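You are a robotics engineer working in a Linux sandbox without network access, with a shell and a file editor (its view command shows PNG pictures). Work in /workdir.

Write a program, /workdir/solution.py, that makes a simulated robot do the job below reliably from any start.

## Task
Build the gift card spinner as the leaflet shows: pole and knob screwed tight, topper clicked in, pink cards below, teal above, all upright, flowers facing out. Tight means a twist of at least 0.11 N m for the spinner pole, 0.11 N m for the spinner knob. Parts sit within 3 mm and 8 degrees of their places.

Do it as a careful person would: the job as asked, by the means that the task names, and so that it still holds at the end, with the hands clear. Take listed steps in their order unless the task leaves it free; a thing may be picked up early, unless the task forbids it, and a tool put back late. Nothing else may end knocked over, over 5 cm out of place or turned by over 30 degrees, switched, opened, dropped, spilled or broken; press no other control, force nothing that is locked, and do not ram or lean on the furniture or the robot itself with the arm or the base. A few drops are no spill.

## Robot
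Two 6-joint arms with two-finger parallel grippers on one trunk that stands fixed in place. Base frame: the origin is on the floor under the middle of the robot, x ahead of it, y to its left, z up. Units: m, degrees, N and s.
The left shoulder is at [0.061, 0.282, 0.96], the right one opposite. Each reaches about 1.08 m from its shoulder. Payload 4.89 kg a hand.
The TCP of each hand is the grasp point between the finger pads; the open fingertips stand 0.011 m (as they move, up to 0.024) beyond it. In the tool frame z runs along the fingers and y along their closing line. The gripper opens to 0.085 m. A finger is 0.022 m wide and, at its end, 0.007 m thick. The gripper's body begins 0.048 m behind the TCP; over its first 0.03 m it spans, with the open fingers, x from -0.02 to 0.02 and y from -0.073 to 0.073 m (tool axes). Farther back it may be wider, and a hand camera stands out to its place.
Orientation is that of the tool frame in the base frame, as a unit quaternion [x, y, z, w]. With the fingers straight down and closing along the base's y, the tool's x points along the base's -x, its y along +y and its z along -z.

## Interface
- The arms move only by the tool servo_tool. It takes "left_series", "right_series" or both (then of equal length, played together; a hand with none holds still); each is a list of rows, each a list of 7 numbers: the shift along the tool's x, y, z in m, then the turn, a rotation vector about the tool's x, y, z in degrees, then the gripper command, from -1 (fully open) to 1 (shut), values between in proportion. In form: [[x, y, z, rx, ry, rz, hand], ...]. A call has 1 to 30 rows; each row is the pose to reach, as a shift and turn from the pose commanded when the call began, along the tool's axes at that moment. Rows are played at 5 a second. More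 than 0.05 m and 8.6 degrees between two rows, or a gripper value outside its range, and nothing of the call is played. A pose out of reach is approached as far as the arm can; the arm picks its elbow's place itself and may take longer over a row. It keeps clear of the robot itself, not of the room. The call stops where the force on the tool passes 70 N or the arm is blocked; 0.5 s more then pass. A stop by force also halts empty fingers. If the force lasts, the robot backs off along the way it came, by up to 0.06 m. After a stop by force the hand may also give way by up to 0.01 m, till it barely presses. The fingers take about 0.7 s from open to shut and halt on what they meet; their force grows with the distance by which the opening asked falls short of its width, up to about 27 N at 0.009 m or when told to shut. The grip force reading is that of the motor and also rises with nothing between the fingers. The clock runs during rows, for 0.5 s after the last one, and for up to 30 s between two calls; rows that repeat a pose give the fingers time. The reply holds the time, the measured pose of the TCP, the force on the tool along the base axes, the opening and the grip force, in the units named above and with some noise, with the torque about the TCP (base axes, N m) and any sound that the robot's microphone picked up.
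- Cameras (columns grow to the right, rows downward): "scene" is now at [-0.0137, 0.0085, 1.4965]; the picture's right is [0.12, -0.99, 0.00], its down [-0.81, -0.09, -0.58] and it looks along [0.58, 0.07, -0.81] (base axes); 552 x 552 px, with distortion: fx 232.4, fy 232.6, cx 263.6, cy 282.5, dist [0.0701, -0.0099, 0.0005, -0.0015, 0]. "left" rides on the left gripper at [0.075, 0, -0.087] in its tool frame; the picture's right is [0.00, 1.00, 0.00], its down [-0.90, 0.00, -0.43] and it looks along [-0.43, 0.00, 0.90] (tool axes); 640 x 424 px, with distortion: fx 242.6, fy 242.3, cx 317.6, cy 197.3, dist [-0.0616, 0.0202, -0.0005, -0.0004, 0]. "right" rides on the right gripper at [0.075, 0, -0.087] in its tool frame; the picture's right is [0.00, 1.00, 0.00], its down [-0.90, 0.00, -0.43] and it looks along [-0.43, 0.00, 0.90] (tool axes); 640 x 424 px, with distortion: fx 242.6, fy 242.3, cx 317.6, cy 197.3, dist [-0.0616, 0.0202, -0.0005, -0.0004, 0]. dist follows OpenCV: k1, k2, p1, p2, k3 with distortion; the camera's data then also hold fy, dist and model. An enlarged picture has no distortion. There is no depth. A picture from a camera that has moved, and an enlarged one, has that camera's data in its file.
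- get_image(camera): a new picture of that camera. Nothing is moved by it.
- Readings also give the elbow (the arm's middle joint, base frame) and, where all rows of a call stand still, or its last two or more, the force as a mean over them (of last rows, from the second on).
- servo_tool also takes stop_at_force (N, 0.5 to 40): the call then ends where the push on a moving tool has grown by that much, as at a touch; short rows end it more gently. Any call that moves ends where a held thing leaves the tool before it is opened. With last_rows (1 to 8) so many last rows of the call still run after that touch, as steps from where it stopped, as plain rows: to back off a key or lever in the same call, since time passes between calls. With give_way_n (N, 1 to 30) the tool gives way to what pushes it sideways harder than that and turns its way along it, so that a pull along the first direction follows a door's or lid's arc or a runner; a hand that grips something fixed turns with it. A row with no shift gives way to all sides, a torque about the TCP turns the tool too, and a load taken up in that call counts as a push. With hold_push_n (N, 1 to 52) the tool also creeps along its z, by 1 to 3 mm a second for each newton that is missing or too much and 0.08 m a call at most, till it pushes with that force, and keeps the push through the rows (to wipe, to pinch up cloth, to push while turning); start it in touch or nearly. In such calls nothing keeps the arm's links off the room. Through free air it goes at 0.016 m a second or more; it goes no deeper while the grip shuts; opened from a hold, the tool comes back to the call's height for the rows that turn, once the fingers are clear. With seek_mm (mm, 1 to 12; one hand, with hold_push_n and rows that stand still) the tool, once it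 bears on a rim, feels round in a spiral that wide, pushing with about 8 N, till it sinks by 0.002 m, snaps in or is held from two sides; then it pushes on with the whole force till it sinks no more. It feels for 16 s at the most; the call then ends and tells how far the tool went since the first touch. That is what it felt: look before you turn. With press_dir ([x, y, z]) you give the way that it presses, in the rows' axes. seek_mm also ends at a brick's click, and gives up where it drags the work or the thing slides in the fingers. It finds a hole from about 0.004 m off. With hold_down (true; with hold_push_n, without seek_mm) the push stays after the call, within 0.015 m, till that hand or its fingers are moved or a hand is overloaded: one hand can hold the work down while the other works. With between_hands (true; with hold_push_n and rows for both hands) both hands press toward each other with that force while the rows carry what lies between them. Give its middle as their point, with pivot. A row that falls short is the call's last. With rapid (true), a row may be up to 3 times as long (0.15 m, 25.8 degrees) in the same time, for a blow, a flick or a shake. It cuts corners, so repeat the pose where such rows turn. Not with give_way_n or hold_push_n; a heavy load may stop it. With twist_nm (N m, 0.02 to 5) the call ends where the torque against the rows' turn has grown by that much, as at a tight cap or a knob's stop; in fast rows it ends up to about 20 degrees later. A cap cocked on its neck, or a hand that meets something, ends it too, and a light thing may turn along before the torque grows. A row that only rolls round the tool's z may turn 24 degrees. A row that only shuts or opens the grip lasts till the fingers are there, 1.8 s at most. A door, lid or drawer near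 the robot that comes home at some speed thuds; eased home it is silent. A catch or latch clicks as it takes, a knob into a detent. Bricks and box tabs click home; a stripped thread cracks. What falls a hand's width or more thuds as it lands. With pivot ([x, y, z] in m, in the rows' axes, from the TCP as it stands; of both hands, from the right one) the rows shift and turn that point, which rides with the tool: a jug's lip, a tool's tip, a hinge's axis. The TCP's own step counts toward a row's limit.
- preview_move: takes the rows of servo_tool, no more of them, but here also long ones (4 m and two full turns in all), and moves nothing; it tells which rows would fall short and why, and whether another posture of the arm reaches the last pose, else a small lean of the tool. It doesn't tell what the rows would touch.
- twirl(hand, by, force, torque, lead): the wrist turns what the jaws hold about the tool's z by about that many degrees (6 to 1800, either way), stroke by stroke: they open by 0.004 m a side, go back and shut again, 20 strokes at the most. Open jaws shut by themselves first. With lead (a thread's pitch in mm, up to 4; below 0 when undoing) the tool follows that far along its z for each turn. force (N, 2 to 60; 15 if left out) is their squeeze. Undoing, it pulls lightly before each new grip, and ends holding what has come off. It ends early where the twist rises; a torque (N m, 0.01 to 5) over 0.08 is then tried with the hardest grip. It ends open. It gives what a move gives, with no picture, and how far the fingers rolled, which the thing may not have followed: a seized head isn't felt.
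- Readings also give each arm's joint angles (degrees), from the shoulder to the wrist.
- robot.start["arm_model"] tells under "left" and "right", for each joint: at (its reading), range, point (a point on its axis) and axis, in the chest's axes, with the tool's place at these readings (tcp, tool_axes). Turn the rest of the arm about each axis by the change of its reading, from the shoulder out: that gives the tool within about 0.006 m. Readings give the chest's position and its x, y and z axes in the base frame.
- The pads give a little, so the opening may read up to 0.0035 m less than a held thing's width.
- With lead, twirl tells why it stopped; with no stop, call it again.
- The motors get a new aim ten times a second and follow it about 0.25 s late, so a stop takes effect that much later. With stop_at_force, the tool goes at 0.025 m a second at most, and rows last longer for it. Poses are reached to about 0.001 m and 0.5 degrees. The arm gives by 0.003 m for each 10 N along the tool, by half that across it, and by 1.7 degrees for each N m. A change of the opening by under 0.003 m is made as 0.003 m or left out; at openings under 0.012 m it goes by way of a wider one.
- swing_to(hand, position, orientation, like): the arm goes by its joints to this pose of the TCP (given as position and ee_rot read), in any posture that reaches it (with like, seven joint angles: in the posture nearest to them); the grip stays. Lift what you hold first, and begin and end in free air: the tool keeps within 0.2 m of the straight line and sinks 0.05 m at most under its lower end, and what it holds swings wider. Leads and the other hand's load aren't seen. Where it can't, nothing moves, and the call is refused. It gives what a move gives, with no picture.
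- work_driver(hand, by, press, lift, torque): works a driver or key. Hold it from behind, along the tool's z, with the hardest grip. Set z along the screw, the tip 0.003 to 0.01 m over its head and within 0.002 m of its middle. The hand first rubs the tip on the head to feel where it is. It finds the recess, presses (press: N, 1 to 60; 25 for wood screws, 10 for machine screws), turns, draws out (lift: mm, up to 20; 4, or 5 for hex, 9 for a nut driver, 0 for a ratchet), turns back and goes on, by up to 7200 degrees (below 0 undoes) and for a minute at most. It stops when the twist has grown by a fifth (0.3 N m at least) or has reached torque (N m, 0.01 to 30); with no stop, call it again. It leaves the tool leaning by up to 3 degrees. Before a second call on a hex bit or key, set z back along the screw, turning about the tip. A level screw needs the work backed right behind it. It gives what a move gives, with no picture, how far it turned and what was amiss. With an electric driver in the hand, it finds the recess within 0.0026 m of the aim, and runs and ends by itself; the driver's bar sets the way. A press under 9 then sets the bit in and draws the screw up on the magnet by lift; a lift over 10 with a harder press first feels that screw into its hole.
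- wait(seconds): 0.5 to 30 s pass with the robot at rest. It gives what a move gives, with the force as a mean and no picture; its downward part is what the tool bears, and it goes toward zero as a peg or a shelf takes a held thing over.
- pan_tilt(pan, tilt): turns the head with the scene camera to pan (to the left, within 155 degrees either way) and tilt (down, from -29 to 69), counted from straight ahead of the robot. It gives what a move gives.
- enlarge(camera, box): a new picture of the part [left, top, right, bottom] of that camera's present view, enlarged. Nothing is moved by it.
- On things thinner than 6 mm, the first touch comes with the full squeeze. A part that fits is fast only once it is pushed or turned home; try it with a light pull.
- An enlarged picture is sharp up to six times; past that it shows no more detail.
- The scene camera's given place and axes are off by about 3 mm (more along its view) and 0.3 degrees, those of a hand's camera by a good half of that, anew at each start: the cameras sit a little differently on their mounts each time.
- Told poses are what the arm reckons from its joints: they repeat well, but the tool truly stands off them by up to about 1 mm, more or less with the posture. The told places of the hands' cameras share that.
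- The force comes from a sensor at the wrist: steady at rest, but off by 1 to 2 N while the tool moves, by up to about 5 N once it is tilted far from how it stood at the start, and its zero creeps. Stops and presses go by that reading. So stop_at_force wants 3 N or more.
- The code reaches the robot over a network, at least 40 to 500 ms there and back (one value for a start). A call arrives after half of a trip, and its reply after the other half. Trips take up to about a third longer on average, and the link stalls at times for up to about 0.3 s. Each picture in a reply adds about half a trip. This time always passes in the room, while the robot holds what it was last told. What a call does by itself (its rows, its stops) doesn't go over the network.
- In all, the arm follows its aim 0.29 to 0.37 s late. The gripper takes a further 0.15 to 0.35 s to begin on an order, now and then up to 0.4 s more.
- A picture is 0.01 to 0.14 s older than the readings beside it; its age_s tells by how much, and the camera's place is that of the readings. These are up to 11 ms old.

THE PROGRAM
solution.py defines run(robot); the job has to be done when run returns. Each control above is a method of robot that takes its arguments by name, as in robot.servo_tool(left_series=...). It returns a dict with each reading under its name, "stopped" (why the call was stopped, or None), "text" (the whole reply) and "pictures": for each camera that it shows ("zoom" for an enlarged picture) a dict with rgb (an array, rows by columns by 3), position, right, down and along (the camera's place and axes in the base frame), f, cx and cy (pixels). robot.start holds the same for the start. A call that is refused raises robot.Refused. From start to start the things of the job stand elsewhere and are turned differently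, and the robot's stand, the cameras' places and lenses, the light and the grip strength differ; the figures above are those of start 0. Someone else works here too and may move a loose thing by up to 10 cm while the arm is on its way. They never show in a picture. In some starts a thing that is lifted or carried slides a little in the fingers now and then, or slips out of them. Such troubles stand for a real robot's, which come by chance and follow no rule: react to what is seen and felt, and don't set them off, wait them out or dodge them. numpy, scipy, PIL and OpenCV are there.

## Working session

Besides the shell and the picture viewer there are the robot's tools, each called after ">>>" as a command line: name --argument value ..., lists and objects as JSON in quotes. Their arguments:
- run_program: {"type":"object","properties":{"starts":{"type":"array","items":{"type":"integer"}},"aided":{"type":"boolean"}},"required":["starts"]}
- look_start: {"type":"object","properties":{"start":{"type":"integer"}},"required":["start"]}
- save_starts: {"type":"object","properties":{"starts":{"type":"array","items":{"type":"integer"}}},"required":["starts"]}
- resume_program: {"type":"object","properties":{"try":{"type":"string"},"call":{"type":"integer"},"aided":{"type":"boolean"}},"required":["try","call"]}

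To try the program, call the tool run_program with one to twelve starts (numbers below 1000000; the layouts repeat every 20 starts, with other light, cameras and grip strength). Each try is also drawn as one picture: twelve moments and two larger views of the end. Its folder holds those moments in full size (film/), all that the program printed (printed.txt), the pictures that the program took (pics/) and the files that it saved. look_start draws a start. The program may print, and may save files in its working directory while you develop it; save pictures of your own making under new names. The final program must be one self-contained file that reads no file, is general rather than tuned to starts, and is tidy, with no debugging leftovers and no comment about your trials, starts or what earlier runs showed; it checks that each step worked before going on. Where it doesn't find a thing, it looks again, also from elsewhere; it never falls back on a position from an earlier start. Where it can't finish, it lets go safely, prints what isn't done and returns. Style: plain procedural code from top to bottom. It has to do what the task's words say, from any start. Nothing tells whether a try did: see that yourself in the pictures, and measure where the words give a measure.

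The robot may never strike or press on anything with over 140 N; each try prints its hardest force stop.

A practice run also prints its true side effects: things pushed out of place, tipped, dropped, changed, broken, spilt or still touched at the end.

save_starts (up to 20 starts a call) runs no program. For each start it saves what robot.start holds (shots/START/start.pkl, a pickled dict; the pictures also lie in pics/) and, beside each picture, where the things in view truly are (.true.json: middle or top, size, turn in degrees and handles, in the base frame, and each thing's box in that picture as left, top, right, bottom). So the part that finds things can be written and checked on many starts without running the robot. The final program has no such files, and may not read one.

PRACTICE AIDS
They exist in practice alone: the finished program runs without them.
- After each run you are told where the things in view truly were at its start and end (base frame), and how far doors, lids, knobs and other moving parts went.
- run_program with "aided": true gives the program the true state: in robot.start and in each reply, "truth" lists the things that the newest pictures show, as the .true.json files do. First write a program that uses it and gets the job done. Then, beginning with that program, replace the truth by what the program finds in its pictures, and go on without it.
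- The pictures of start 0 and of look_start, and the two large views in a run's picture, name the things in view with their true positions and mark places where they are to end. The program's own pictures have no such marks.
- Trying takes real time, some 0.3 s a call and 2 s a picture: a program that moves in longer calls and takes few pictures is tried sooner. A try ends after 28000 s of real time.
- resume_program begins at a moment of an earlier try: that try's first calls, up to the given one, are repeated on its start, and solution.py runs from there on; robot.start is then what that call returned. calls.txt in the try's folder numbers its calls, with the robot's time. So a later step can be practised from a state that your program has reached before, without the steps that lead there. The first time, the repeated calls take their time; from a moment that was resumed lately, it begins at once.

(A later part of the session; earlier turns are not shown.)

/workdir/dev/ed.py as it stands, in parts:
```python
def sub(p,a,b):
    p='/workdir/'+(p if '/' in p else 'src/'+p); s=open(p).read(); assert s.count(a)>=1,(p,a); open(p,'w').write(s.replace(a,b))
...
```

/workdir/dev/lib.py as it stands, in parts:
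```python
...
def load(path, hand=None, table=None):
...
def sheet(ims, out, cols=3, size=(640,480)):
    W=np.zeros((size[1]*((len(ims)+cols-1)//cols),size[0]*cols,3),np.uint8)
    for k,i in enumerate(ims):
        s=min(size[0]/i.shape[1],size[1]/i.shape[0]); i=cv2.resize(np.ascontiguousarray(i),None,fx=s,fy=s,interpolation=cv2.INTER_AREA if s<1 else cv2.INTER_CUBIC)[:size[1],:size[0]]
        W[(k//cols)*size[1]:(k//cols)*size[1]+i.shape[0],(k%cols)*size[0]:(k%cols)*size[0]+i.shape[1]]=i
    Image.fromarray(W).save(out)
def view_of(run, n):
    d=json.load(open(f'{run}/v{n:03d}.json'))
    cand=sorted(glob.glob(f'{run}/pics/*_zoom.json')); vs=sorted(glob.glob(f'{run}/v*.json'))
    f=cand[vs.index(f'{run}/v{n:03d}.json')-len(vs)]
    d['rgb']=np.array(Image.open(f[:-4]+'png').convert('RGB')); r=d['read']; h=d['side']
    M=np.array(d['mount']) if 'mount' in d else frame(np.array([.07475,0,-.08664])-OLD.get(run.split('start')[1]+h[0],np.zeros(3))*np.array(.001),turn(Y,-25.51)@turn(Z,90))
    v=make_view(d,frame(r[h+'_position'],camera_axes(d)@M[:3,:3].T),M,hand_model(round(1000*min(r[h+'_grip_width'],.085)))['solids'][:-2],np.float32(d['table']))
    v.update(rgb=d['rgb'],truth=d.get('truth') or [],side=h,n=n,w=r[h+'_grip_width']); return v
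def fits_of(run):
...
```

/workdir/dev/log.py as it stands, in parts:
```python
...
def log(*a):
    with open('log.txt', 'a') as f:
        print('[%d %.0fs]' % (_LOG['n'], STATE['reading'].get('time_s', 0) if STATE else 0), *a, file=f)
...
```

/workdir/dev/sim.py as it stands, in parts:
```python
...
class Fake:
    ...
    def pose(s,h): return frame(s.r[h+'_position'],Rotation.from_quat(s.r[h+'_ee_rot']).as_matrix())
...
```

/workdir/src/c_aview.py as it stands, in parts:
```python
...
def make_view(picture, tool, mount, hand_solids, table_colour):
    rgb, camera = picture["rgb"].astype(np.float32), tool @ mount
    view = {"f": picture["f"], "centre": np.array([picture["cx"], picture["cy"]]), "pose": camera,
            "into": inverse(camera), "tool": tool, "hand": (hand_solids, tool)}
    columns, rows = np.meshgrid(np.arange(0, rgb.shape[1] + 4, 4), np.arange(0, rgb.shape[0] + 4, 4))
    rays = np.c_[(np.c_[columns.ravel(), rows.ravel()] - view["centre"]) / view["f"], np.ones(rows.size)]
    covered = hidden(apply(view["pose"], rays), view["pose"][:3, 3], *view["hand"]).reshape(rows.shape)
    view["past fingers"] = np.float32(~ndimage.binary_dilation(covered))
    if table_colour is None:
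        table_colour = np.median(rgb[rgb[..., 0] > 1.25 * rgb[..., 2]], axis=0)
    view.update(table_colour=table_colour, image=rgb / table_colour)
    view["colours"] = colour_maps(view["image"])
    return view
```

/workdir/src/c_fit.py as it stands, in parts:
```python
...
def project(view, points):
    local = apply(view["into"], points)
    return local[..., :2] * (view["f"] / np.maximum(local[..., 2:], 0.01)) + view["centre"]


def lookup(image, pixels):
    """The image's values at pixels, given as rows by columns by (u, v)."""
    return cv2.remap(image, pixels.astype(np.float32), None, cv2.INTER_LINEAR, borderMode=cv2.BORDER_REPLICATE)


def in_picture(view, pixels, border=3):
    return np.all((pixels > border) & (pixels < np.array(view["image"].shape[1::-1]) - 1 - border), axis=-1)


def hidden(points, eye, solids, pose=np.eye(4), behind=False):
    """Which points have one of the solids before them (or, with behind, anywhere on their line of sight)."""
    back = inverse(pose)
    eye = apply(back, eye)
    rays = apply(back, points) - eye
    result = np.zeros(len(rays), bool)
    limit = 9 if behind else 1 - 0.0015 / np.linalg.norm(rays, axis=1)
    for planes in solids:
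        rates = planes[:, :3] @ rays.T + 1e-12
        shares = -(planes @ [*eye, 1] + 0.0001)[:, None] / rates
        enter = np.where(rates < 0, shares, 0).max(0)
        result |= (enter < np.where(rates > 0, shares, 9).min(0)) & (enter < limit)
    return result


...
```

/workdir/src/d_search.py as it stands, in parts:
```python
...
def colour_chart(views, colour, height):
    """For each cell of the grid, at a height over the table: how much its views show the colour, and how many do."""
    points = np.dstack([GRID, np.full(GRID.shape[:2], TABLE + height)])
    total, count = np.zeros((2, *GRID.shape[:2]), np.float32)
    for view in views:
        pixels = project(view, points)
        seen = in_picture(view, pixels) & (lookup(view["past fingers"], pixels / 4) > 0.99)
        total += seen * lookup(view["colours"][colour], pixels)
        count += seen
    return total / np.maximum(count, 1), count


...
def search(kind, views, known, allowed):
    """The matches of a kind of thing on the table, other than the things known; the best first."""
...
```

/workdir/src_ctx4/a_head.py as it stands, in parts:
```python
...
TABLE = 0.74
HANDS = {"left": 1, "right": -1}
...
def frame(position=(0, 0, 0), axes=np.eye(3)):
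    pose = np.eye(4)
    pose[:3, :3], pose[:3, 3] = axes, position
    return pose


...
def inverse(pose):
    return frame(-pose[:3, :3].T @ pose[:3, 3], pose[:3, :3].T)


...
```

```bash
cd /workdir && head -40 runs/015_start10/log.txt | cut -c1-230; echo; grep -n -B22 -A8 "ring does not go" runs/015_start11/log.txt | cut -c1-200
```

```text
[5 8s]   mount left [73.5 1.2 -85.1] 0.53
[10 17s]   mount right [74.0 -0.2 -88.4] 0.54
[36 71s]   search foot [14, 16, 18, 21, 23, 27, 29, 31, 34, 36] [([0.654, -0.029, 0.78], 0.21, '264'), ([0.754, -0.598, 0.78], 0.18, '698')]
[36 71s]   search carousel [14, 16, 18, 21, 23, 27, 29, 31, 34, 36] [([0.767, -0.105, 0.757], 0.42, '3'), ([0.719, 0.088, 0.757], 0.4, '1')]
[36 71s]   search pink [14, 16, 18, 21, 23, 27, 29, 31, 34, 36] [([0.756, -0.41, 0.786], 0.6, '2'), ([0.741, 0.305, 0.786], 0.53, '2'), ([0.714, -0.393, 0.786], 0.52, '2'), ([0.832, 0.286, 0.786], 0.49, '1'), ([0.718, -0.391, 0.74
[36 71s]   search teal [14, 16, 18, 21, 23, 27, 29, 31, 34, 36] [([0.671, -0.375, 0.786], 0.69, '1'), ([0.798, -0.427, 0.786], 0.61, '1'), ([0.876, 0.275, 0.786], 0.47, '3'), ([0.786, 0.295, 0.786], 0.45, '1'), ([0.675, -0.373, 0.
[36 71s]   search topper [14, 16, 18, 21, 23, 27, 29, 31, 34, 36] [([0.951, -0.17, 0.746], 0.63, '2'), ([0.943, -0.152, 0.746], 0.52, '18')]
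[36 71s]   search ring [14, 16, 18, 21, 23, 27, 29, 31, 34, 36] [([0.998, 0.322, 0.746], 0.56, '2'), ([0.403, -0.028, 0.746], 0.25, '691')]
[36 71s]   search pole [14, 16, 18, 21, 23, 27, 29, 31, 34, 36] [([0.532, 0.63, 0.804], 0.34, '805'), ([0.466, -0.354, 0.804], 0.28, '506')]
[36 71s]   search block [14, 16, 18, 21, 23, 27, 29, 31, 34, 36] [([0.903, 0.69, 0.751], 0.3, '945'), ([0.65, 0.758, 0.751], 0.3, '1051')]
[36 71s]   search knob [14, 16, 18, 21, 23, 27, 29, 31, 34, 36] [([0.819, 0.749, 0.754], 0.38, '531'), ([0.699, 0.75, 0.754], 0.38, '512')]
[62 138s]   search foot [14, 16, 18, 21, 23, 27, 29, 31, 34, 36, 40, 42, 44, 47, 49, 53, 55, 57, 60, 62] [([1.059, 0.537, 0.78], 0.22, '481'), ([0.654, -0.029, 0.78], 0.21, '264')]
[62 138s]   search carousel [14, 16, 18, 21, 23, 27, 29, 31, 34, 36, 40, 42, 44, 47, 49, 53, 55, 57, 60, 62] [([0.718, 0.089, 0.757], 0.43, '0'), ([0.767, -0.105, 0.757], 0.41, '3')]
[62 138s]   search pink [14, 16, 18, 21, 23, 27, 29, 31, 34, 36, 40, 42, 44, 47, 49, 53, 55, 57, 60, 62] [([0.714, -0.392, 0.786], 0.66, '1'), ([0.756, -0.41, 0.786], 0.62, '1'), ([0.742, 0.302, 0.786], 0.53, '2'), ([0.832, 0.286,
[62 138s]   search teal [14, 16, 18, 21, 23, 27, 29, 31, 34, 36, 40, 42, 44, 47, 49, 53, 55, 57, 60, 62] [([0.671, -0.375, 0.786], 0.77, '1'), ([0.799, -0.427, 0.786], 0.68, '1'), ([0.786, 0.295, 0.786], 0.59, '0'), ([0.876, 0.275
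[62 138s]   search topper [14, 16, 18, 21, 23, 27, 29, 31, 34, 36, 40, 42, 44, 47, 49, 53, 55, 57, 60, 62] [([0.951, -0.17, 0.746], 0.63, '2'), ([0.943, -0.152, 0.746], 0.52, '18')]
[62 138s]   search ring [14, 16, 18, 21, 23, 27, 29, 31, 34, 36, 40, 42, 44, 47, 49, 53, 55, 57, 60, 62] [([0.997, 0.323, 0.746], 0.59, '1'), ([0.403, -0.028, 0.746], 0.25, '691')]
[62 138s]   search pole [14, 16, 18, 21, 23, 27, 29, 31, 34, 36, 40, 42, 44, 47, 49, 53, 55, 57, 60, 62] [([0.897, -0.089, 0.804], 0.44, '1'), ([0.521, 0.653, 0.804], 0.31, '830')]
[62 138s]   search block [14, 16, 18, 21, 23, 27, 29, 31, 34, 36, 40, 42, 44, 47, 49, 53, 55, 57, 60, 62] [([0.485, 0.759, 0.751], 0.3, '1108'), ([0.866, 0.734, 0.751], 0.27, '991')]
[62 138s]   search knob [14, 16, 18, 21, 23, 27, 29, 31, 34, 36, 40, 42, 44, 47, 49, 53, 55, 57, 60, 62] [([0.748, 0.111, 0.758], 0.45, '149'), ([0.762, -0.075, 0.758], 0.41, '327')]
[88 209s]   search foot [14, 16, 18, 21, 23, 27, 29, 31, 34, 36, 40, 42, 44, 47, 49, 53, 55, 57, 60, 62, 66, 68, 70, 73, 75, 79, 81, 83, 86, 88] [([1.012, 0.235, 0.78], 0.22, '191'), ([0.656, -0.029, 0.78], 0.21, '262')]
[88 209s]   search carousel [14, 16, 18, 21, 23, 27, 29, 31, 34, 36, 40, 42, 44, 47, 49, 53, 55, 57, 60, 62, 66, 68, 70, 73, 75, 79, 81, 83, 86, 88] [([0.719, 0.089, 0.757], 0.48, '1'), ([0.768, -0.104, 0.757], 0.46, '2')]
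[88 209s]   search pink [14, 16, 18, 21, 23, 27, 29, 31, 34, 36, 40, 42, 44, 47, 49, 53, 55, 57, 60, 62, 66, 68, 70, 73, 75, 79, 81, 83, 86, 88] [([0.714, -0.392, 0.786], 0.66, '1'), ([0.756, -0.41, 0.786], 0.62, '1'), ([0.742, 0.
[88 209s]   search teal [14, 16, 18, 21, 23, 27, 29, 31, 34, 36, 40, 42, 44, 47, 49, 53, 55, 57, 60, 62, 66, 68, 70, 73, 75, 79, 81, 83, 86, 88] [([0.671, -0.375, 0.786], 0.76, '1'), ([0.799, -0.426, 0.786], 0.73, '1'), ([0.876, 0
[88 209s]   search topper [14, 16, 18, 21, 23, 27, 29, 31, 34, 36, 40, 42, 44, 47, 49, 53, 55, 57, 60, 62, 66, 68, 70, 73, 75, 79, 81, 83, 86, 88] [([0.951, -0.17, 0.746], 0.64, '2'), ([0.944, -0.152, 0.746], 0.52, '18')]
[88 209s]   search ring [14, 16, 18, 21, 23, 27, 29, 31, 34, 36, 40, 42, 44, 47, 49, 53, 55, 57, 60, 62, 66, 68, 70, 73, 75, 79, 81, 83, 86, 88] [([0.997, 0.323, 0.746], 0.59, '1'), ([1.059, -0.131, 0.755], 0.25, '460')]
[88 209s]   search pole [14, 16, 18, 21, 23, 27, 29, 31, 34, 36, 40, 42, 44, 47, 49, 53, 55, 57, 60, 62, 66, 68, 70, 73, 75, 79, 81, 83, 86, 88] [([0.896, -0.089, 0.804], 0.42, '1'), ([0.521, 0.653, 0.804], 0.31, '830')]
[88 209s]   search block [14, 16, 18, 21, 23, 27, 29, 31, 34, 36, 40, 42, 44, 47, 49, 53, 55, 57, 60, 62, 66, 68, 70, 73, 75, 79, 81, 83, 86, 88] [([0.638, 0.103, 0.751], 0.31, '462'), ([0.485, 0.759, 0.751], 0.3, '1108')]
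[88 209s]   search knob [14, 16, 18, 21, 23, 27, 29, 31, 34, 36, 40, 42, 44, 47, 49, 53, 55, 57, 60, 62, 66, 68, 70, 73, 75, 79, 81, 83, 86, 88] [([0.473, 0.754, 0.754], 0.49, '552'), ([0.769, -0.139, 0.758], 0.42, '390')]
[88 209s] CARRY foot loose left (1.0082 0.2329 0.7996 y30.0 p20.0) -> table (0.6263 -0.0369 0.7996 y-30.0 p20.0) cost 3.3
[93 243s]   fit loose foot v93 (1.0057 0.2275 0.7400 x0.0 t0.0/0) d [-6.2 -7.5 0.0] 0.0deg mark 0.17! true[-113.7 -141.5 -3.0] t0
[93 243s] TROUBLE next_step the foot is not where it was
[121 297s]   fit loose carousel v108 (0.7187 0.0885 0.7400 x74.4 t0.0/0) d [-0.5 -0.0 0.0] 0.1deg mark 0.41! true[-0.7 0.5 0.0] t0
[121 297s]   fit loose carousel v121 (0.7670 -0.1047 0.7400 x54.3 t0.0/0) d [-1.3 -0.8 0.0] 0.4deg mark 0.41! true[1.0 2.7 0.0] t0
[121 297s]   fit loose pink v116 (0.7136 -0.3926 0.7480 x157.4 t0.0/0) d [-0.5 -0.6 0.0] 0.6deg mark 0.69! true[-0.6 1.6 0.0] t0
[121 297s]   fit loose pink v116 (0.7559 -0.4101 0.7480 x157.4 t0.0/0) d [-0.4 -0.2 0.0] 0.4deg mark 0.67! true[-0.8 1.1 0.0] t0
[121 297s]   fit loose pink v103 (0.7405 0.3044 0.7480 x168.9 t0.0/0) d [-1.2 0.9 0.0] 0.1deg mark 0.62! true[-0.5 -1.4 0.0] t0
[121 297s]   fit loose pink v103 (0.8314 0.2861 0.7480 x168.9 t0.0/0) d [-0.6 0.1 0.0] 0.0deg mark 0.67! true[-0.4 -0.1 0.0] t0
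[121 297s]   fit loose teal v116 (0.6706 -0.3747 0.7480 x158.1 t0.0/0) d [-0.3 0.6 0.0] 0.2deg mark 0.69! true[-0.5 0.7 0.0] t0
[121 297s]   fit loose teal v119 (0.7982 -0.4269 0.7480 x157.8 t0.0/0) d [-1.0 -0.6 0.0] 0.2deg mark 0.60! true[-0.1 0.9 0.0] t0

12-[36 77s] CARRY foot loose left (0.7840 0.0774 0.8004 y-30.0 p0.0) -> table (0.7200 0.0330 0.8004 y-30.0 p0.0) cost 1.6
13-[41 113s]   fit loose foot v41 (0.7838 0.0779 0.7400 x0.0 t0.0/0) d [-0.3 0.5 0.0] 0.0deg mark 0.66 true[-1.8 -0.9 -3.0] t0
14-[43 119s]   play {'stop_at_force': 5} off [-0.2 0.1 0.3] F [0.0, -0.2, 0.2] M [0.02, 0.01, 0.03]
15-[44 119s]   fit loose foot v44 (0.7838 0.0774 0.7400 x0.0 t0.0/0) d [-0.0 -0.5 0.0] 0.0deg mark 0.63 true[-1.8 -0.4 -3.0] t0
16-[45 121s]   play {'stop_at_force': 5} off [0.6 -0.4 -0.0] F [-0.4, -0.2, 0.3] M [0.0, -0.05, 0.0]
17-[46 123s]   grip 0.0100 40.0 F [0.0, -1.0, 0.3]
18-[49 128s]   fit held foot v49 (0.7196 0.0331 0.7701 x0.0 t0.5/58) d [-0.0 0.0 -0.0] 0.5deg mark 0.58 true[-1.8 -0.3 -3.1] t0
19-[49 128s]   fit held foot v49 (0.7196 0.0331 0.7693 x0.0 t0.5/64) d [0.0 -0.0 0.8] 0.1deg mark 0.64 true[-1.7 -0.4 -2.3] t0
20-[51 134s]   play {'stop_at_force': 14} off [0.6 0.3 3.6] F [1.4, 2.1, 0.4] M [-0.15, 0.25, -0.03]
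21-[53 140s] CARRY ring loose left (0.9210 0.3790 0.7670 y30.0 p0.0) -> SPINNER (0.7200 0.0330 0.7830 y-30.0 p0.0) cost 4.9
22-[56 147s]   fit loose ring v56 (0.9197 0.3807 0.7400 x0.0 t0.0/0) d [-1.3 1.6 0.0] 0.0deg mark 0.57 true[0.3 -1.7 0.0] t0
23-[58 152s]   play {'stop_at_force': 5} off [0.0 0.0 -0.1] F [-0.1, 0.1, 0.4] M [0.0, -0.02, 0.0]
24-[59 152s]   fit loose ring v59 (0.9201 0.3807 0.7400 x0.0 t0.0/0) d [0.4 0.0 0.0] 0.0deg mark 0.55 true[-0.1 -1.7 0.0] t0
25-[60 154s]   grip 0.0287 36.7 F [-0.1, 0.2, 0.1]
26-[63 161s]   fit held ring v63 (0.7205 0.0334 0.8291 x-59.8 t0.4/-112) d [-0.1 0.2 -0.0] 0.7deg mark 0.50 true[-0.5 -0.3 -0.1] t0
27-[63 161s]   fit held ring v63 (0.7211 0.0330 0.8283 x-59.8 t0.7/-179) d [-0.7 0.0 0.8] 0.7deg mark 0.50! true[-1.0 -0.0 0.7] t0
28-[64 161s]   fit built foot v64 (0.7202 0.0331 0.7400 x0.0 t0.0/0) d [0.2 0.1 0.0] 0.0deg mark 0.66 true[-1.2 -1.1 -3.0] t0
29-[64 161s]   fit built foot v64 (0.7202 0.0331 0.7400 x0.0 t0.0/0) d [0.0 0.0 0.0] 0.0deg mark 0.66 true[-1.2 -1.1 -3.0] t0
30-[66 167s]    reply servo_tool ['stopped in row 11 (left hand): TOUCH'] 
31-[66 167s]   play {'stop_at_force': 4} off [0.2 -0.2 47.9] F [0.4, 0.2, 0.5] M [-0.04, 0.11, 0.0]
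32-[67 188s]    reply servo_tool ['the left tool went since the first touch: [-0.0041, 0.0042, -0.0008]'] 
33-[67 188s]   play {'hold_push_n': 8, 'seek_mm': 3} off [-4.8 4.4 -45.2] F [8.4, 1.6, 7.8] M [-0.02, 0.01, -0.02]
34:[67 188s] TROUBLE next_step the ring does not go in
35-[69 193s] CARRY ring held left (0.7201 0.0335 0.8561 y-29.7 p0.4) -> SPINNER (0.7198 0.0332 0.7830 y0.2 p0.4) cost 4.0
36-[71 196s]   fit held ring v71 (0.7204 0.0336 0.8272 x-29.8 t0.2/-96) d [0.1 0.0 0.0] 0.0deg mark 0.50 true[-1.4 -0.6 0.8] t1
37-[71 196s]   fit held ring v71 (0.7208 0.0336 0.8267 x-29.8 t0.5/-25) d [-0.4 0.0 0.5] 0.5deg mark 0.51! true[-1.9 -0.6 1.3] t1
38-[72 196s]   fit built foot v72 (0.7144 0.0375 0.7400 x0.0 t0.0/0) d [-5.8 4.4 0.0] 0.0deg mark 0.64 true[-1.4 -1.5 -3.0] t0
39-[72 196s]   fit built foot v72 (0.7144 0.0375 0.7400 x0.0 t0.0/0) d [0.0 0.0 0.0] 0.0deg mark 0.64 true[-1.4 -1.5 -3.0] t0
40-[74 200s]   fit held ring v74 (0.7141 0.0375 0.8268 x-29.8 t0.1/-100) d [0.0 -0.0 0.0] 0.2deg mark 0.50 true[-1.1 -1.5 0.2] t1
41-[74 200s]   fit held ring v74 (0.7144 0.0375 0.8264 x-29.8 t0.6/-5) d [-0.3 0.0 0.4] 0.6deg mark 0.51! true[-1.5 -1.5 0.6] t1
42-[75 200s]   fit built foot v75 (0.7144 0.0377 0.7400 x0.0 t0.0/0) d [0.0 0.2 0.0] 0.0deg mark 0.65 true[-1.4 -1.7 -3.0] t0
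```

```bash
cd /workdir && python3 - <<'E'
import re,glob
for f in sorted(glob.glob('runs/01[45]_*/log.txt')):
    L=open(f).read().split('\n'); kind=None; out=[]
    for i,l in enumerate(L):
        m=re.search(r'CARRY (\w+) .*-> (\w+)',l)
        if m: kind=m[1] if m[2]=='SPINNER' else None
        m=re.search(r"play \{'stop_at_force': 4\} off \[(\S+) (\S+) (\S+)\]",l)
        if m and kind and float(m[3])>6: out.append(f'{kind} z{m[3]}')
        m=re.search(r"first touch: \[(.*?)\]'(.*)",l)
        if m and kind: out.append('seek('+' '.join('%.1f'%(1000*float(x)) for x in m[1].split(','))+')'+('ok' if 'sank' in m[2] else ''))
    print(f[5:16],' '.join(out))
E
sed -n 42,52p runs/015_start11/log.txt | cut -c1-200; grep -n -B8 -A12 "no hand can take" runs/015_start11/log.txt | cut -c1-200
```

```text
014_start0/ carousel z36.1 seek(-2.8 0.4 0.0)ok
014_start1/ 
014_start3/ topper z10.4 seek(-0.9 -0.5 -0.4)
014_start4/ ring z47.9 seek(-3.4 -0.2 0.0) pink z10.0 seek(1.9 0.6 -0.5) carousel z37.9 seek(-3.3 0.8 0.9)
014_start5/ ring z48.2 seek(-1.6 -0.6 -0.2)ok carousel z36.3 seek(-0.9 -1.1 -0.1)ok
014_start7/ ring z48.0 seek(-0.9 0.0 0.1)ok
014_start8/ ring z48.0 seek(0.0 1.5 -0.3)ok carousel z36.0 seek(-1.0 -0.3 -0.1)ok knob z6.4 seek(-1.7 0.5 -2.4) topper z12.2 seek(0.0 -0.3 -11.4)ok
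014_start9/ 
015_start0/ ring z47.5 seek(-1.0 -0.3 -0.3)ok carousel z36.1 seek(-1.2 0.6 0.0)ok carousel z36.7 seek(-0.8 0.0 -0.1) topper z8.8 seek(1.1 0.4 -0.2)
015_start10 
015_start11 ring z47.9 seek(-4.1 4.2 -0.8) ring z47.9 seek(-1.8 1.1 -0.1)ok carousel z36.2 seek(-2.3 0.8 -0.1)ok topper z10.4 seek(-0.2 1.5 -0.3)
015_start12 ring z47.9 seek(-2.0 1.0 -0.3)ok carousel z35.9 seek(-0.3 -1.3 -0.1)ok
015_start13 topper z10.5 seek(-0.7 -0.2 -0.5)
015_start2/ pole z8.3 seek(-0.2 -0.3 0.0)ok topper z12.8 seek(-0.1 -0.3 -1.7) topper z11.2 seek(4.3 -1.8 -13.3)ok topper z13.1 seek(-5.2 -0.7 -12.7)ok
015_start4/ ring z48.1 seek(-0.4 -0.9 -45.0)ok
015_start6/ ring z48.2 seek(-0.1 0.2 -44.9)ok carousel z37.1 seek(-0.5 0.4 -32.9)ok pink z18.0 seek(-3.7 -1.0 -21.7)ok carousel z36.2 seek(-2.4 0.8 0.2)
[75 200s]   fit built foot v75 (0.7144 0.0377 0.7400 x0.0 t0.0/0) d [0.0 0.2 0.0] 0.0deg mark 0.65 true[-1.4 -1.7 -3.0] t0
[75 200s]   fit built foot v75 (0.7144 0.0377 0.7400 x0.0 t0.0/0) d [0.0 0.0 0.0] 0.0deg mark 0.66 true[-1.4 -1.7 -3.0] t0
[77 205s]    reply servo_tool ['stopped in row 11 (left hand): TOUCH'] 
[77 205s]   play {'stop_at_force': 4} off [0.1 0.0 47.9] F [0.0, 0.1, 0.1] M [-0.02, 0.0, -0.01]
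[78 221s]    reply servo_tool ['the left tool went since the first touch: [-0.0018, 0.0011, -0.0001]', 'stopped in row 3 (left hand): it sank and bears again, or is held from two sides'] 
[78 221s]   play {'hold_push_n': 8, 'seek_mm': 3} off [-1.9 1.1 -45.4] F [-0.1, -0.3, 0.3] M [0.02, -0.06, 0.01]
[79 222s]    reply servo_tool ['stopped in row 2 (left hand): TOUCH'] 
[79 222s]   play {'stop_at_force': 4} off [0.1 0.4 2.5] F [-0.2, -0.5, 0.7] M [0.07, -0.05, -0.01]
[82 226s]   fit built foot v82 (0.7130 0.0387 0.7400 x0.0 t0.0/0) d [-1.4 1.0 0.0] 0.0deg mark 0.59 true[-1.0 -0.7 -3.0] t0
[82 226s]   fit built foot v82 (0.7130 0.0387 0.7400 x0.0 t0.0/0) d [0.0 -0.0 0.0] 0.0deg mark 0.59 true[-1.0 -0.7 -3.0] t0
[83 226s]   fit loose ring v83 (0.7130 0.0387 0.7547 x-30.0 t0.0/0) d [0.0 0.0 -1.3] 0.0deg mark 0.57 true[-2.0 -0.7 1.3] t0
176-[230 688s]    reply servo_tool ['stopped in row 14 (right hand): TOUCH'] 
177-[230 688s]   play {'stop_at_force': 4} off [0.3 0.3 1.9] F [-0.6, -0.2, 1.0] M [0.02, -0.1, 0.02]
178-[233 692s]   fit built foot+6 v233 (0.7101 0.0398 0.7400 x0.0 t0.0/0) d [-0.1 -0.2 0.0] 0.0deg mark 0.50 true[-0.1 -0.8 -3.0] t0
179-[233 692s]   fit built carousel+3 v233 (0.7101 0.0398 0.7680 x29.1 t0.0/0) d [0.0 0.0 0.0] 0.1deg mark 0.48 true[-0.1 -0.8 0.0] t0
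180-[233 692s]   fit built foot+6 v233 (0.7102 0.0399 0.7400 x0.0 t0.0/0) d [0.0 0.1 0.0] 0.0deg mark 0.52 true[-0.2 -0.9 -3.0] t0
181-[234 692s]   fit loose pink v234 (0.7357 -0.0050 0.7720 x-60.9 t0.6/-61) d [0.4 0.3 0.0] 0.6deg mark 0.65 true[0.1 -0.6 0.0] t0
182-[234 692s]   fit loose pink v234 (0.7357 -0.0050 0.7719 x-60.9 t0.6/-61) d [0.0 0.0 -0.1] 0.0deg mark 0.65 true[0.1 -0.6 0.1] t0
183-[234 692s]   fit loose pink v234 (0.7357 -0.0050 0.7719 x-60.9 t0.6/-61) d [0.0 0.0 0.0] 0.0deg mark 0.65! true[0.1 -0.6 0.1] t0
184:[234 692s] TROUBLE next_step no hand can take the carousel anywhere
185-[263 757s]   search foot [241, 243, 245, 248, 250, 254, 256, 258, 261, 263] [([0.712, 0.039, 0.78], 0.44, '4')]
186-[263 757s]   fit loose teal v245 (0.6804 0.4021 0.7480 x-155.3 t0.0/0) d [-0.3 -0.6 0.0] 0.4deg mark 0.72! true[-1.3 -0.0 0.0] t0
187-[263 757s]   fit loose teal v258 (0.8143 -0.2733 0.7480 x154.5 t0.0/0) d [-0.2 -0.7 0.0] 1.2deg mark 0.67! true[-1.2 0.3 0.0] t0
188-[263 757s]   fit loose teal v248 (0.7636 0.4402 0.7480 x-155.3 t0.0/0) d [-0.1 -0.6 0.0] 0.1deg mark 0.65! true[-1.5 -0.2 0.0] t0
189-[263 757s]   fit loose teal v261 (0.9393 -0.3316 0.7480 x153.1 t0.0/0) d [-3.5 1.1 0.0] 7.4deg mark 0.60! true[-0.3 1.6 0.0] t0
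190-[263 757s]   fit loose topper v250 (0.8661 0.1877 0.7485 x-68.7 t96.0/111) d [-0.9 0.5 0.0] 0.5deg mark 0.64! true[-1.0 -0.6 0.4] t96
191-[263 757s]   fit loose block v248 (0.9786 0.4686 0.7400 x87.7 t0.0/0) d [-1.3 -0.0 0.0] 0.1deg mark 0.22! 
192-[263 757s]   fit loose knob v250 (0.7320 0.2193 0.7400 x0.0 t0.0/0) d [3.7 -0.3 0.0] 0.0deg mark 0.22! true[238.0 250.7 -4.0] t90
193-[263 757s]   search carousel [241, 243, 245, 248, 250, 254, 256, 258, 261, 263] [([0.713, 0.242, 0.757], 0.26, '1'), ([0.718, 0.348, 0.757], 0.18, '107'), ([0.609, 0.248, 0.757], 0.15, '104')]
194-[263 757s]   in place carousel [('(0.7118 0.0394 0.8830 x26.8 t0.0/0)', 0.15)]
195-[263 757s]   search block [241, 243, 245, 248, 250, 254, 256, 258, 261, 263] [([0.87, -0.156, 0.751], 0.26, '10'), ([0.967, 0.47, 0.751], 0.24, '631')]
196-[263 757s]   search knob [241, 243, 245, 248, 250, 254, 256, 258, 261, 263] [([0.971, 0.47, 0.754], 0.75, '1'), ([1.025, 0.102, 0.758], 0.15, '372')]
```

```bash
cd /workdir && export OMP_NUM_THREADS=1 OPENBLAS_NUM_THREADS=1 && cat > /tmp/t.py <<'E'
exec(open('/workdir/dev/lib.py').read())
ims=[]
for n in (14,16,23,27):
    v=view_of('runs/015_start10',n); ims.append(v['rgb'][::-1,::-1]); 
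    c=v['colours']; ims.append((255*np.dstack([c['brown'],c['pale']*.5,c['black']])).astype(np.uint8)[::-1,::-1]); print(v['table_colour'])
sheet(ims,'m.png',4,(480,320))
E
python3 /tmp/t.py
```

```text
[98. 81. 58.]
[98. 81. 58.]
[98. 81. 58.]
[86. 73. 54.]
```

View /workdir/m.png

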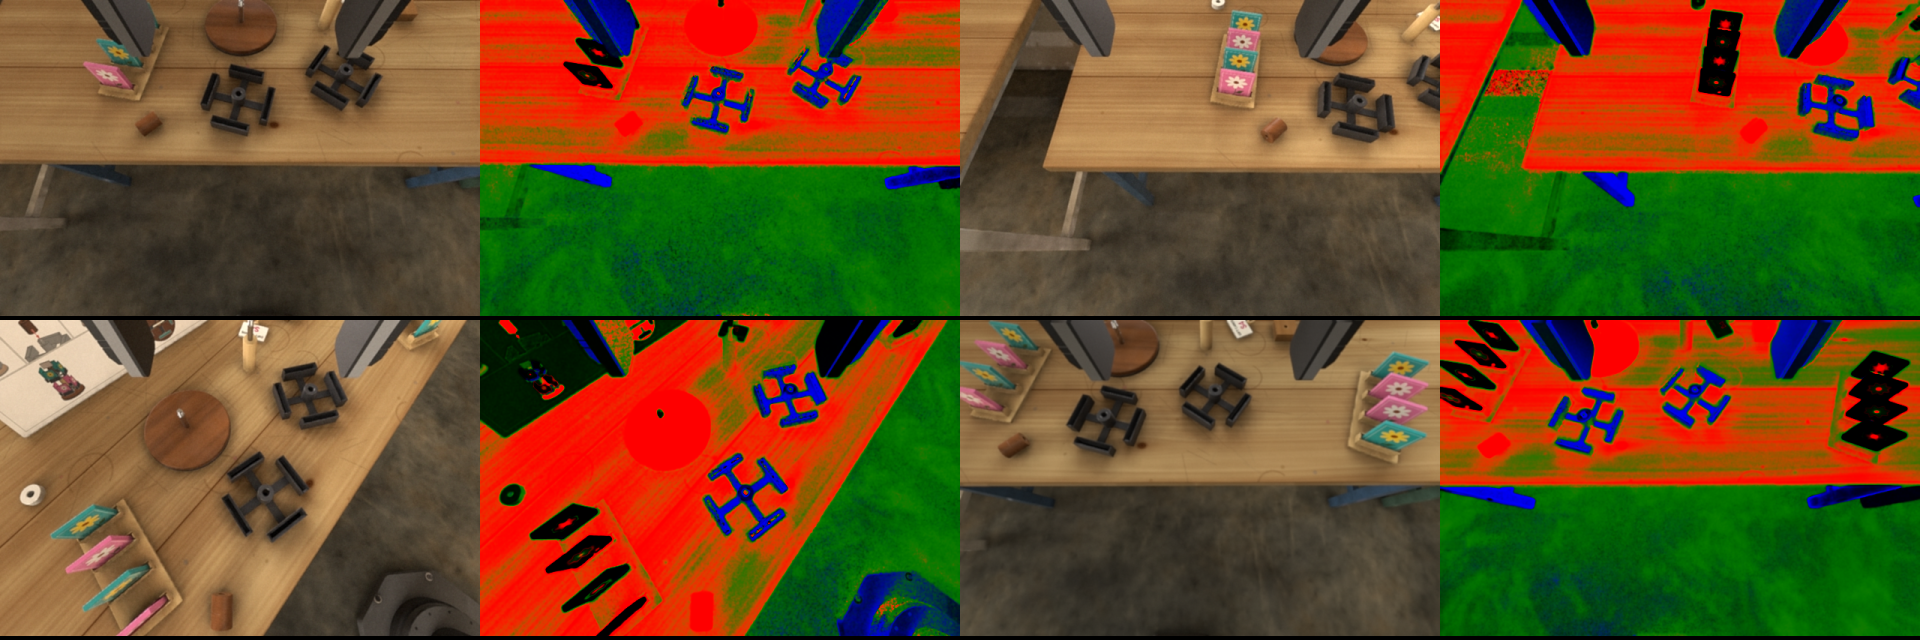

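```bash
cd /workdir && grep -n -B14 -A8 "0.0037, -0.001" runs/015_start6/log.txt | cut -c1-170; grep -n -B3 -A3 "TROUBLE" runs/015_start6/log.txt | cut -c1-200;  grep -n "search teal" runs/015_start6/log.txt | cut -c1-300; grep -n -B8 -A0 "TROUBLE" runs/015_start2/log.txt | head -9 | cut -c1-200; grep -n -B4 -A0 "TROUBLE" runs/015_start0/log.txt | cut -c1-200; grep "search" runs/015_start0/log.txt | tail -2 | cut -c1-200; grep "search" runs/015_start2/log.txt | sed -n 10,11p | cut -c1-200
```

```text
153-[202 563s] CARRY pink loose left (0.8119 0.3944 0.8134 y6.0 p10.0) -> SPINNER (0.7639 0.0420 0.8454 y179.0 p10.0) cost 4.4
154-[205 568s]   fit loose pink v205 (0.8176 0.3908 0.7400 x-174.1 t0.0/0) d [4.4 -3.8 0.0] 0.1deg mark 0.40 true[-7.5 1.2 8.0] t0
155-[205 568s]   way round False [np.float64(0.58)]
156-[207 574s]   play {'stop_at_force': 5} off [-0.5 -0.1 0.4] F [-0.3, 0.2, 0.5] M [-0.05, 0.0, 0.03]
157-[208 574s]   fit loose pink v208 (0.8152 0.3912 0.7400 x-173.4 t0.0/0) d [-2.3 0.5 0.0] 0.7deg mark 0.42 true[-5.2 0.8 8.0] t0
158-[209 575s]   play {'stop_at_force': 5} off [0.8 0.1 -0.1] F [-0.1, 0.4, 0.4] M [-0.07, 0.01, 0.03]
159-[210 577s]   grip 0.0560 37.3 F [-0.1, 0.7, 1.3]
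160-[214 589s]   fit held pink v214 (0.7619 0.0405 0.8065 x-1.6 t0.2/177) d [-0.2 1.7 0.0] 0.6deg mark 0.42 true[5.2 1.5 8.5] t0
161-[214 589s]   fit held pink v214 (0.7632 0.0404 0.8086 x-1.7 t3.1/179) d [0.9 0.0 -2.2] 2.9deg mark 0.49 true[5.8 1.5 6.5] t0
162-[215 589s]   fit built foot+6 v215 (0.7094 0.0426 0.7400 x-30.0 t0.0/0) d [-1.5 -0.3 0.0] 0.0deg mark 0.47 true[1.6 -0.6 -3.0] t0
163-[215 589s]   fit built carousel+3 v215 (0.7094 0.0426 0.7680 x88.4 t0.0/0) d [0.0 -0.0 0.0] 0.7deg mark 0.41 true[1.6 -0.6 0.0] t0
164-[215 589s]   fit built foot+6 v215 (0.7094 0.0426 0.7400 x-30.0 t0.0/0) d [0.0 -0.0 0.0] 0.0deg mark 0.49 true[1.6 -0.6 -3.0] t0
165-[217 595s]    reply servo_tool ['stopped in row 9 (left hand): TOUCH'] 
166-[217 595s]   play {'stop_at_force': 4} off [0.3 -0.4 18.0] F [0.4, 0.2, 1.4] M [-0.06, 0.04, 0.03]
167:[218 601s]    reply servo_tool ['the left tool went since the first touch: [-0.0037, -0.001, -0.0217]', 'stopped in row 3 (left hand): it sank and bears again, or is 
168-[218 601s]   play {'hold_push_n': 8, 'seek_mm': 3} off [-3.7 -0.8 -21.9] F [-0.2, -0.2, 1.6] M [0.05, 0.04, 0.01]
169-[219 603s]   play {'stop_at_force': 4} off [-0.2 0.0 -0.2] F [-0.2, 0.0, -0.4] M [-0.02, 0.0, 0.02]
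170-[222 606s]   fit built foot+6 v222 (0.7094 0.0428 0.7400 x-30.0 t0.0/0) d [0.0 0.2 0.0] 0.0deg mark 0.51 true[1.6 -0.8 -3.0] t0
171-[222 606s]   fit built carousel+3 v222 (0.7094 0.0428 0.7680 x87.5 t0.0/0) d [-0.0 0.0 0.0] 0.8deg mark 0.47 true[1.6 -0.8 0.0] t0
172-[222 606s]   fit built foot+6 v222 (0.7095 0.0428 0.7400 x-30.0 t0.0/0) d [0.1 0.0 0.0] 0.0deg mark 0.53 true[1.5 -0.8 -3.0] t0
173-[223 606s]   fit loose pink v223 (0.7612 0.0420 0.7720 x-2.5 t0.6/-2) d [0.0 1.4 0.0] 0.6deg mark 0.65 true[1.3 -0.0 0.0] t0
174-[223 606s]   fit loose pink v223 (0.7612 0.0420 0.7719 x-2.5 t0.6/-2) d [0.0 0.0 -0.1] 0.0deg mark 0.64 true[1.3 -0.0 0.1] t0
175-[223 606s]   fit loose pink v223 (0.7612 0.0420 0.7719 x-2.5 t0.6/-2) d [0.0 0.0 -0.0] 0.0deg mark 0.64! true[1.3 -0.0 0.1] t0
257-[313 970s]   fit loose teal v313 (0.5447 -0.6234 0.7480 x178.9 t0.0/0) d [-1.2 4.6 0.0] 10.5deg mark 0.16! true[91.4 304.4 0.0] t0
258-[313 970s]   way round True [np.float64(0.04)]
259-[313 970s]   fit loose teal v313 (0.5447 -0.6263 0.7480 x-1.2 t0.0/0) d [-1.2 1.7 0.0] 10.5deg mark 0.15! true[91.2 307.3 0.0] t0
260:[313 970s] TROUBLE next_step the teal is not where it was
261-[342 1028s]   search foot [320, 322, 324, 327, 329, 333, 335, 337, 340, 342] [([0.711, 0.044, 0.78], 0.41, '4'), ([0.88, -0.148, 0.78], 0.2, '257')]
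262-[342 1028s]   fit loose teal v337 (0.6372 -0.3193 0.7480 x-140.3 t0.0/0) d [-0.0 -0.3 0.0] 0.6deg mark 0.74! true[-1.2 0.3 0.0] t0
263-[342 1028s]   fit loose teal v342 (0.7447 -0.2335 0.7480 x-141.0 t0.0/0) d [0.2 -0.8 0.0] 0.7deg mark 0.64! true[-0.6 1.6 0.0] t0
6:[36 74s]   search teal [14, 16, 18, 21, 23, 27, 29, 31, 34, 36] [([0.637, -0.319, 0.786], 0.69, '1'), ([0.765, 0.388, 0.786], 0.61, '1'), ([0.745, -0.233, 0.786], 0.6, '2'), ([0.546, -0.628, 0.786], 0.32, '322'), ([1.019, -0.635, 0.786], 0.23, '487')]
266:[342 1028s]   search teal [320, 322, 324, 327, 329, 333, 335, 337, 340, 342] [([0.856, 0.397, 0.786], 0.57, '1'), ([1.012, -0.652, 0.778], 0.23, '498'), ([0.866, 0.405, 0.778], 0.18, '16'), ([0.747, 0.012, 0.743], 0.13, '76'), ([0.528, -0.633, 0.786], 0.1, '332')]
167-[234 590s]   fit loose pink v234 (0.6837 -0.0101 0.7720 x-150.7 t0.1/-151) d [0.0 0.0 0.0] 0.0deg mark 0.67! true[-0.6 -0.8 0.0] t0
168-[234 590s] CARRY carousel loose right (0.7248 -0.1393 0.7789 y-1.1 p0.0) -> SPINNER (0.7288 0.0141 0.9219 y29.3 p0.0) cost 2.3
169-[240 609s]   fit loose carousel v240 (0.7255 -0.1400 0.7400 x-1.1 t0.0/0) d [0.7 -0.7 0.0] 0.0deg mark 0.55 true[-0.5 -1.0 0.0] t0
170-[242 613s]   play {'stop_at_force': 5} off [0.0 -0.1 0.4] F [0.1, -0.6, -0.7] M [0.08, 0.03, 0.03]
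171-[243 613s]   fit loose carousel v243 (0.7255 -0.1400 0.7400 x-1.2 t0.0/0) d [0.0 -0.0 0.0] 0.1deg mark 0.53 true[-0.5 -1.0 0.0] t0
172-[244 615s]   grip 0.0240 40.2 F [0.1, -0.3, -0.3]
173-[246 619s]    reply servo_tool ['stopped in row 6 (right hand): the held thing left the tool'] 
174-[246 619s]   FOLLOW 18 (0.7255 -0.1403 0.8154 y-1.4 p-0.5) (0.7286 0.0144 0.9814 y29.3 p-0.3) at (0.7246 -0.1411 0.9288 y-1.4 p0.0) time_s: 618.8 | left_position: [0.4186, 0.4993, 1.0805] | left_e
175:[246 619s] TROUBLE next_step the right hand was stopped: stopped in row 6 (right hand): the held thing left the tool; the commanded pose is now the measured one
43-[78 190s]   fit loose carousel v78 (0.7338 0.2728 0.7400 x15.5 t0.0/0) d [0.1 -0.0 0.0] 0.1deg mark 0.53 true[-0.8 0.2 0.0] t0
44-[79 192s]   grip 0.0240 26.3 F [0.0, 0.6, 0.3]
45-[80 194s]    reply servo_tool ['stopped in row 6 (left hand): the held thing left the tool'] 
46-[80 194s]   FOLLOW 4 (0.7335 0.2727 0.7830 y15.3 p-0.1) (0.7335 0.2727 0.7989 y15.3 p-0.1) at (0.7334 0.2726 0.7986 y15.4 p-0.1) time_s: 194.1 | left_position: [0.7334, 0.2726, 0.7986] | left_ee_ro
47:[80 194s] TROUBLE next_step the left hand was stopped: stopped in row 6 (left hand): the held thing left the tool; the commanded pose is now the measured one
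[108 251s]   search foot [86, 88, 90, 93, 95, 99, 101, 103, 106, 108] [([0.71, 0.031, 0.78], 0.63, '3'), ([0.865, -0.136, 0.78], 0.14, '230')]
[108 251s]   search carousel [86, 88, 90, 93, 95, 99, 101, 103, 106, 108] [([0.734, 0.273, 0.757], 0.53, '1'), ([0.833, 0.301, 0.757], 0.16, '104')]
[62 129s]   search foot [14, 16, 18, 21, 23, 27, 29, 31, 34, 36, 40, 42, 44, 47, 49, 53, 55, 57, 60, 62] [([0.764, 0.031, 0.78], 0.6, '3')]
[62 129s]   search carousel [14, 16, 18, 21, 23, 27, 29, 31, 34, 36, 40, 42, 44, 47, 49, 53, 55, 57, 60, 62] [([0.686, 0.221, 0.757], 0.59, '0'), ([0.725, -0.139, 0.757], 0.58, '2'), ([0.724, -0.244, 
```

```bash
cd /workdir && cp -r src src_ctx5 && cat dev/t19.py dev/replay.py dev/ed.py; ls runs
```

```text
# t19.py kinds run... : re-runs the recorded searches; prints the marks of true and false matches
exec(open('/workdir/dev/lib.py').read())
import re
kinds=sys.argv[1].split(',')
for run in sys.argv[2:]:
    done=set()
    for l in open(f'runs/{run}/log.txt'):
        m=re.match(r'\[(\d+) .*search (\w+) (\[[\d, ]+\])',l)
        if not m: continue
        ns=eval(m[3]); 
        if len(ns)>10 or tuple(ns) in done: continue
        done.add(tuple(ns)); s=max(int(x[-7:-4]) for x in glob.glob(f'runs/{run}/s*.pkl') if int(x[-7:-4])<ns[0]); restore(run,s)
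        todo=[k for k in missing() if k in kinds or kinds==['all']]
        if not todo: continue
        views=[view_of('runs/'+run,n) for n in ns]; STATE['boards']=find_boards(views); out=[]
        for k,count in missing().items():
            if k not in todo and len(STATE['things'])>9: continue
            F=search(k,views,STATE['things'],search_area()); STATE['things']+=F[:count]
            tr={(tuple(x['centre']),x['yaw']) for v in views for x in v['truth'] if NAMES.get(x['name'],'block' if 'block' in x['name'] else '')==('card' if k in CARDS else k)}
            def d(x):
                e=min((np.linalg.norm(c-middle_of(k,x['pose'])) for c,_ in tr),default=1)
                return '%.2f'%x['mark']+('' if e<.004 else '(%d)'%(1000*e))+('b' if k in CARDS and x['pose'][0,0]>0 else '')+('t' if k in CARDS and x['pose'][2,3]<.745 else '')
            if k in todo: out.append(k+' '+' '.join(d(x) for x in F[:count])+' /'+' '.join(d(x) for x in F[count:count+1]))
        print(run[4:],ns[0],' | '.join(out),flush=True)
# replay.py mode kinds run... : re-runs the recorded close measurements with the present code; prints those that miss the truth
exec(open('/workdir/dev/lib.py').read())
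mode,kinds=sys.argv[1],sys.argv[2].split(','); V=int(__import__('os').environ.get('V',0))
def truth_err(v,t):
    k=t['kind']; P=t['pose']; tr=[x for x in v['truth'] if NAMES.get(x['name'])==('card' if k in CARDS else k)]
    if not tr: return None
    mid=middle_of(k,P); x=min(tr,key=lambda x:np.linalg.norm(x['centre']-mid)); e=np.array(x['centre'])-mid; e[2]+={'foot':.003}.get(k,0)
    dy=wrap(x['yaw']-heading(P[:3,1] if k in CARDS or k=='topper' else P[:3,0]),MODELS[k]['period'] or 180) if not spins(k,P) else 0
    return 1000*e,dy,x['tilt']-np.degrees(np.arccos(min(1,P[2,2]))) if k!='knob' else 0
R=[]; t0=time.time()
for run in sys.argv[3:]:
    run='runs/'+run; seen=set()
    for f in fits_of(run):
        b=f['before'][f['first']]; n=f['views'][0]; fr=np.array(f['freedoms'])
        if n in seen or len(f['views'])>1: continue
        seen.add(n)
        m={'held':'held','built':'built'}.get(b['state']) or ('seat' if b['pose'][2][3]>.755 and b['kind'] not in('knob',) or b['pose'][2][3]>.8 else 'loose')
        if m!=mode or (b['kind'] not in kinds and kinds!=['all']): continue
        v=view_of(run,n)
        STATE.update(things=[dict(x,pose=np.array(x['pose'])) for x in f['before']],slots=[np.array(s) for s in f['slots']]); t=STATE['things'][f['first']]
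        look_at=lambda *a:v; marks=[]
        _m=measure
        def measure(*a,**k): r=_m(*a,**k); marks.append(round(r,2)); return r
        try:
            if m=='held': t.update(hand=v['side'],held=inverse(v['tool'])@t['pose']); check_hold(t)
            elif m=='loose': measure([t],[v],list(fr))
            elif m=='built':
                C=[x for x in STATE['things'] if x['state']=='built' and x['kind']=='carousel']
                for x in STATE['things']:
                    if x['state']=='built' and x['kind'] in CARDS: x['host']=min(C,key=lambda c:abs(c['pose'][2,3]-x['pose'][2,3]))
                sight_spinner(v); t=(spinner_parts()[:1]+sorted(C,key=lambda c:c['pose'][2,3]))[-1]
            elif m=='seat':
                _s=sight_spinner; sight_spinner=lambda v:None
                try: marks.append(height_off_seat(dict(thing=t,hand=v['side'],host={'pose':t['pose']},seat=np.eye(4))))
                finally: sight_spinner=_s
        except Trouble as e: marks.append(str(e))
        measure=_m
        r=truth_err(v,t)
        if r is None: continue
        e,dy,dt=r; R.append([np.linalg.norm(e[:2]),abs(e[2]),abs(dy),max(x for x in marks if isinstance(x,float))])
        if V or np.linalg.norm(e[:2])>2 or abs(e[2])>2 or abs(dy)>1.8 or abs(dt)>2 or R[-1][3]<.36: print(run[5:],n,t['kind'],np.round(e,1),'dyaw %.1f dtilt %.1f'%(dy,dt),marks,flush=True)
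R=np.array(R); print(len(R),'median xy,z,yaw,mark',np.median(R,0),'90%',np.percentile(R,90,axis=0),'10% mark',np.percentile(R[:,3],10),'%.2f s each'%((time.time()-t0)/len(R)))
def sub(p,a,b):
    p='/workdir/'+(p if '/' in p else 'src/'+p); s=open(p).read(); assert s.count(a)>=1,(p,a); open(p,'w').write(s.replace(a,b))
def cut(p,a,b,new=''):
    p='/workdir/'+(p if '/' in p else 'src/'+p); s=open(p).read(); i=s.index(a); j=s.index(b,i) if b else len(s); open(p,'w').write(s[:i]+new+s[j:])
002_start0
003_start0
004_start0
005_start19
006_start19
007_start19
008_start19
009_start0
009_start13
009_start8
010_start1
010_start10
010_start11
010_start12
010_start14
010_start16
010_start18
010_start3
010_start4
010_start5
010_start7
010_start9
011_start0
011_start1
011_start10
011_start11
011_start12
011_start13
011_start3
011_start4
012_start0
012_start10
012_start12
012_start3
012_start7
012_start8
013_start0
013_start10
013_start12
013_start3
013_start7
013_start8
014_start0
014_start1
014_start3
014_start4
014_start5
014_start7
014_start8
014_start9
015_start0
015_start10
015_start11
015_start12
015_start13
015_start2
015_start4
015_start6
```

```bash
cd /workdir && export OMP_NUM_THREADS=1 OPENBLAS_NUM_THREADS=1 && python3 - <<'E'
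exec(open('dev/ed.py').read())
sub('a_head.py','''    return frame(-pose[:3, :3].T @ pose[:3, 3], pose[:3, :3].T)''','''    return np.linalg.inv(pose)''')
sub('c_aview.py','''        table_colour = np.median(rgb[rgb[..., 0] > 1.25 * rgb[..., 2]], axis=0)
''','''        pixels = project(view, np.stack(np.meshgrid(np.linspace(0.65, 0.95), np.linspace(-0.3, 0.3), TABLE), -1)[:, :, 0])
        table_colour = np.median(lookup(rgb, pixels)[on_show(view, pixels)], axis=0)
''')
sub('c_fit.py','''def hidden(points''','''def on_show(view, pixels):
    return in_picture(view, pixels) & (lookup(view["past fingers"], pixels / 4) > 0.99)


def hidden(points''')
sub('d_search.py','in_picture(view, pixels) & (lookup(view["past fingers"], pixels / 4) > 0.99)','on_show(view, pixels)')
sub('dev/lib.py','''np.float32(d['table']))
''','''table_of(run,h) if FRESH and not first else None if FRESH else np.float32(d['table']))
''')
sub('dev/lib.py','def view_of(run, n):','''FRESH=True
@functools.cache
def table_of(run,h):
    for f in sorted(glob.glob(f'{run}/v*.json')):
        if json.load(open(f))['side']==h: return view_of(run,int(f[-8:-5]),True)['table_colour']
def view_of(run, n, first=False):''')
E
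cat > /tmp/t.py <<'E'
exec(open('/workdir/dev/lib.py').read())
for run in sorted(glob.glob('runs/01[45]*')):
    old={}
    for f in sorted(glob.glob(f'{run}/v*.json'))[:8]:
        d=json.load(open(f)); old[d['side']]=np.array(d['table'])
    print(run,*[f'{h} {old[h]} -> {np.round(table_of(run,h))}' for h in HANDS])
E
python3 /tmp/t.py
```

```text
Traceback (most recent call last):
  File "/tmp/t.py", line 6, in <module>
    print(run,*[f'{h} {old[h]} -> {np.round(table_of(run,h))}' for h in HANDS])
                                            ~~~~~~~~^^^^^^^
  File "<string>", line 44, in table_of
  File "<string>", line 51, in view_of
  File "/workdir/src/c_aview.py", line 25, in make_view
    table_colour = np.median(lookup(rgb, pixels)[on_show(view, pixels)], axis=0)
                                                 ~~~~~~~^^^^^^^^^^^^^^
  File "/workdir/src/c_fit.py", line 18, in on_show
    return in_picture(view, pixels) & (lookup(view["past fingers"], pixels / 4) > 0.99)
           ~~~~~~~~~~^^^^^^^^^^^^^^
  File "/workdir/src/c_fit.py", line 14, in in_picture
    return np.all((pixels > border) & (pixels < np.array(view["image"].shape[1::-1]) - 1 - border), axis=-1)
                                                         ~~~~^^^^^^^^^
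KeyError: 'image'
```

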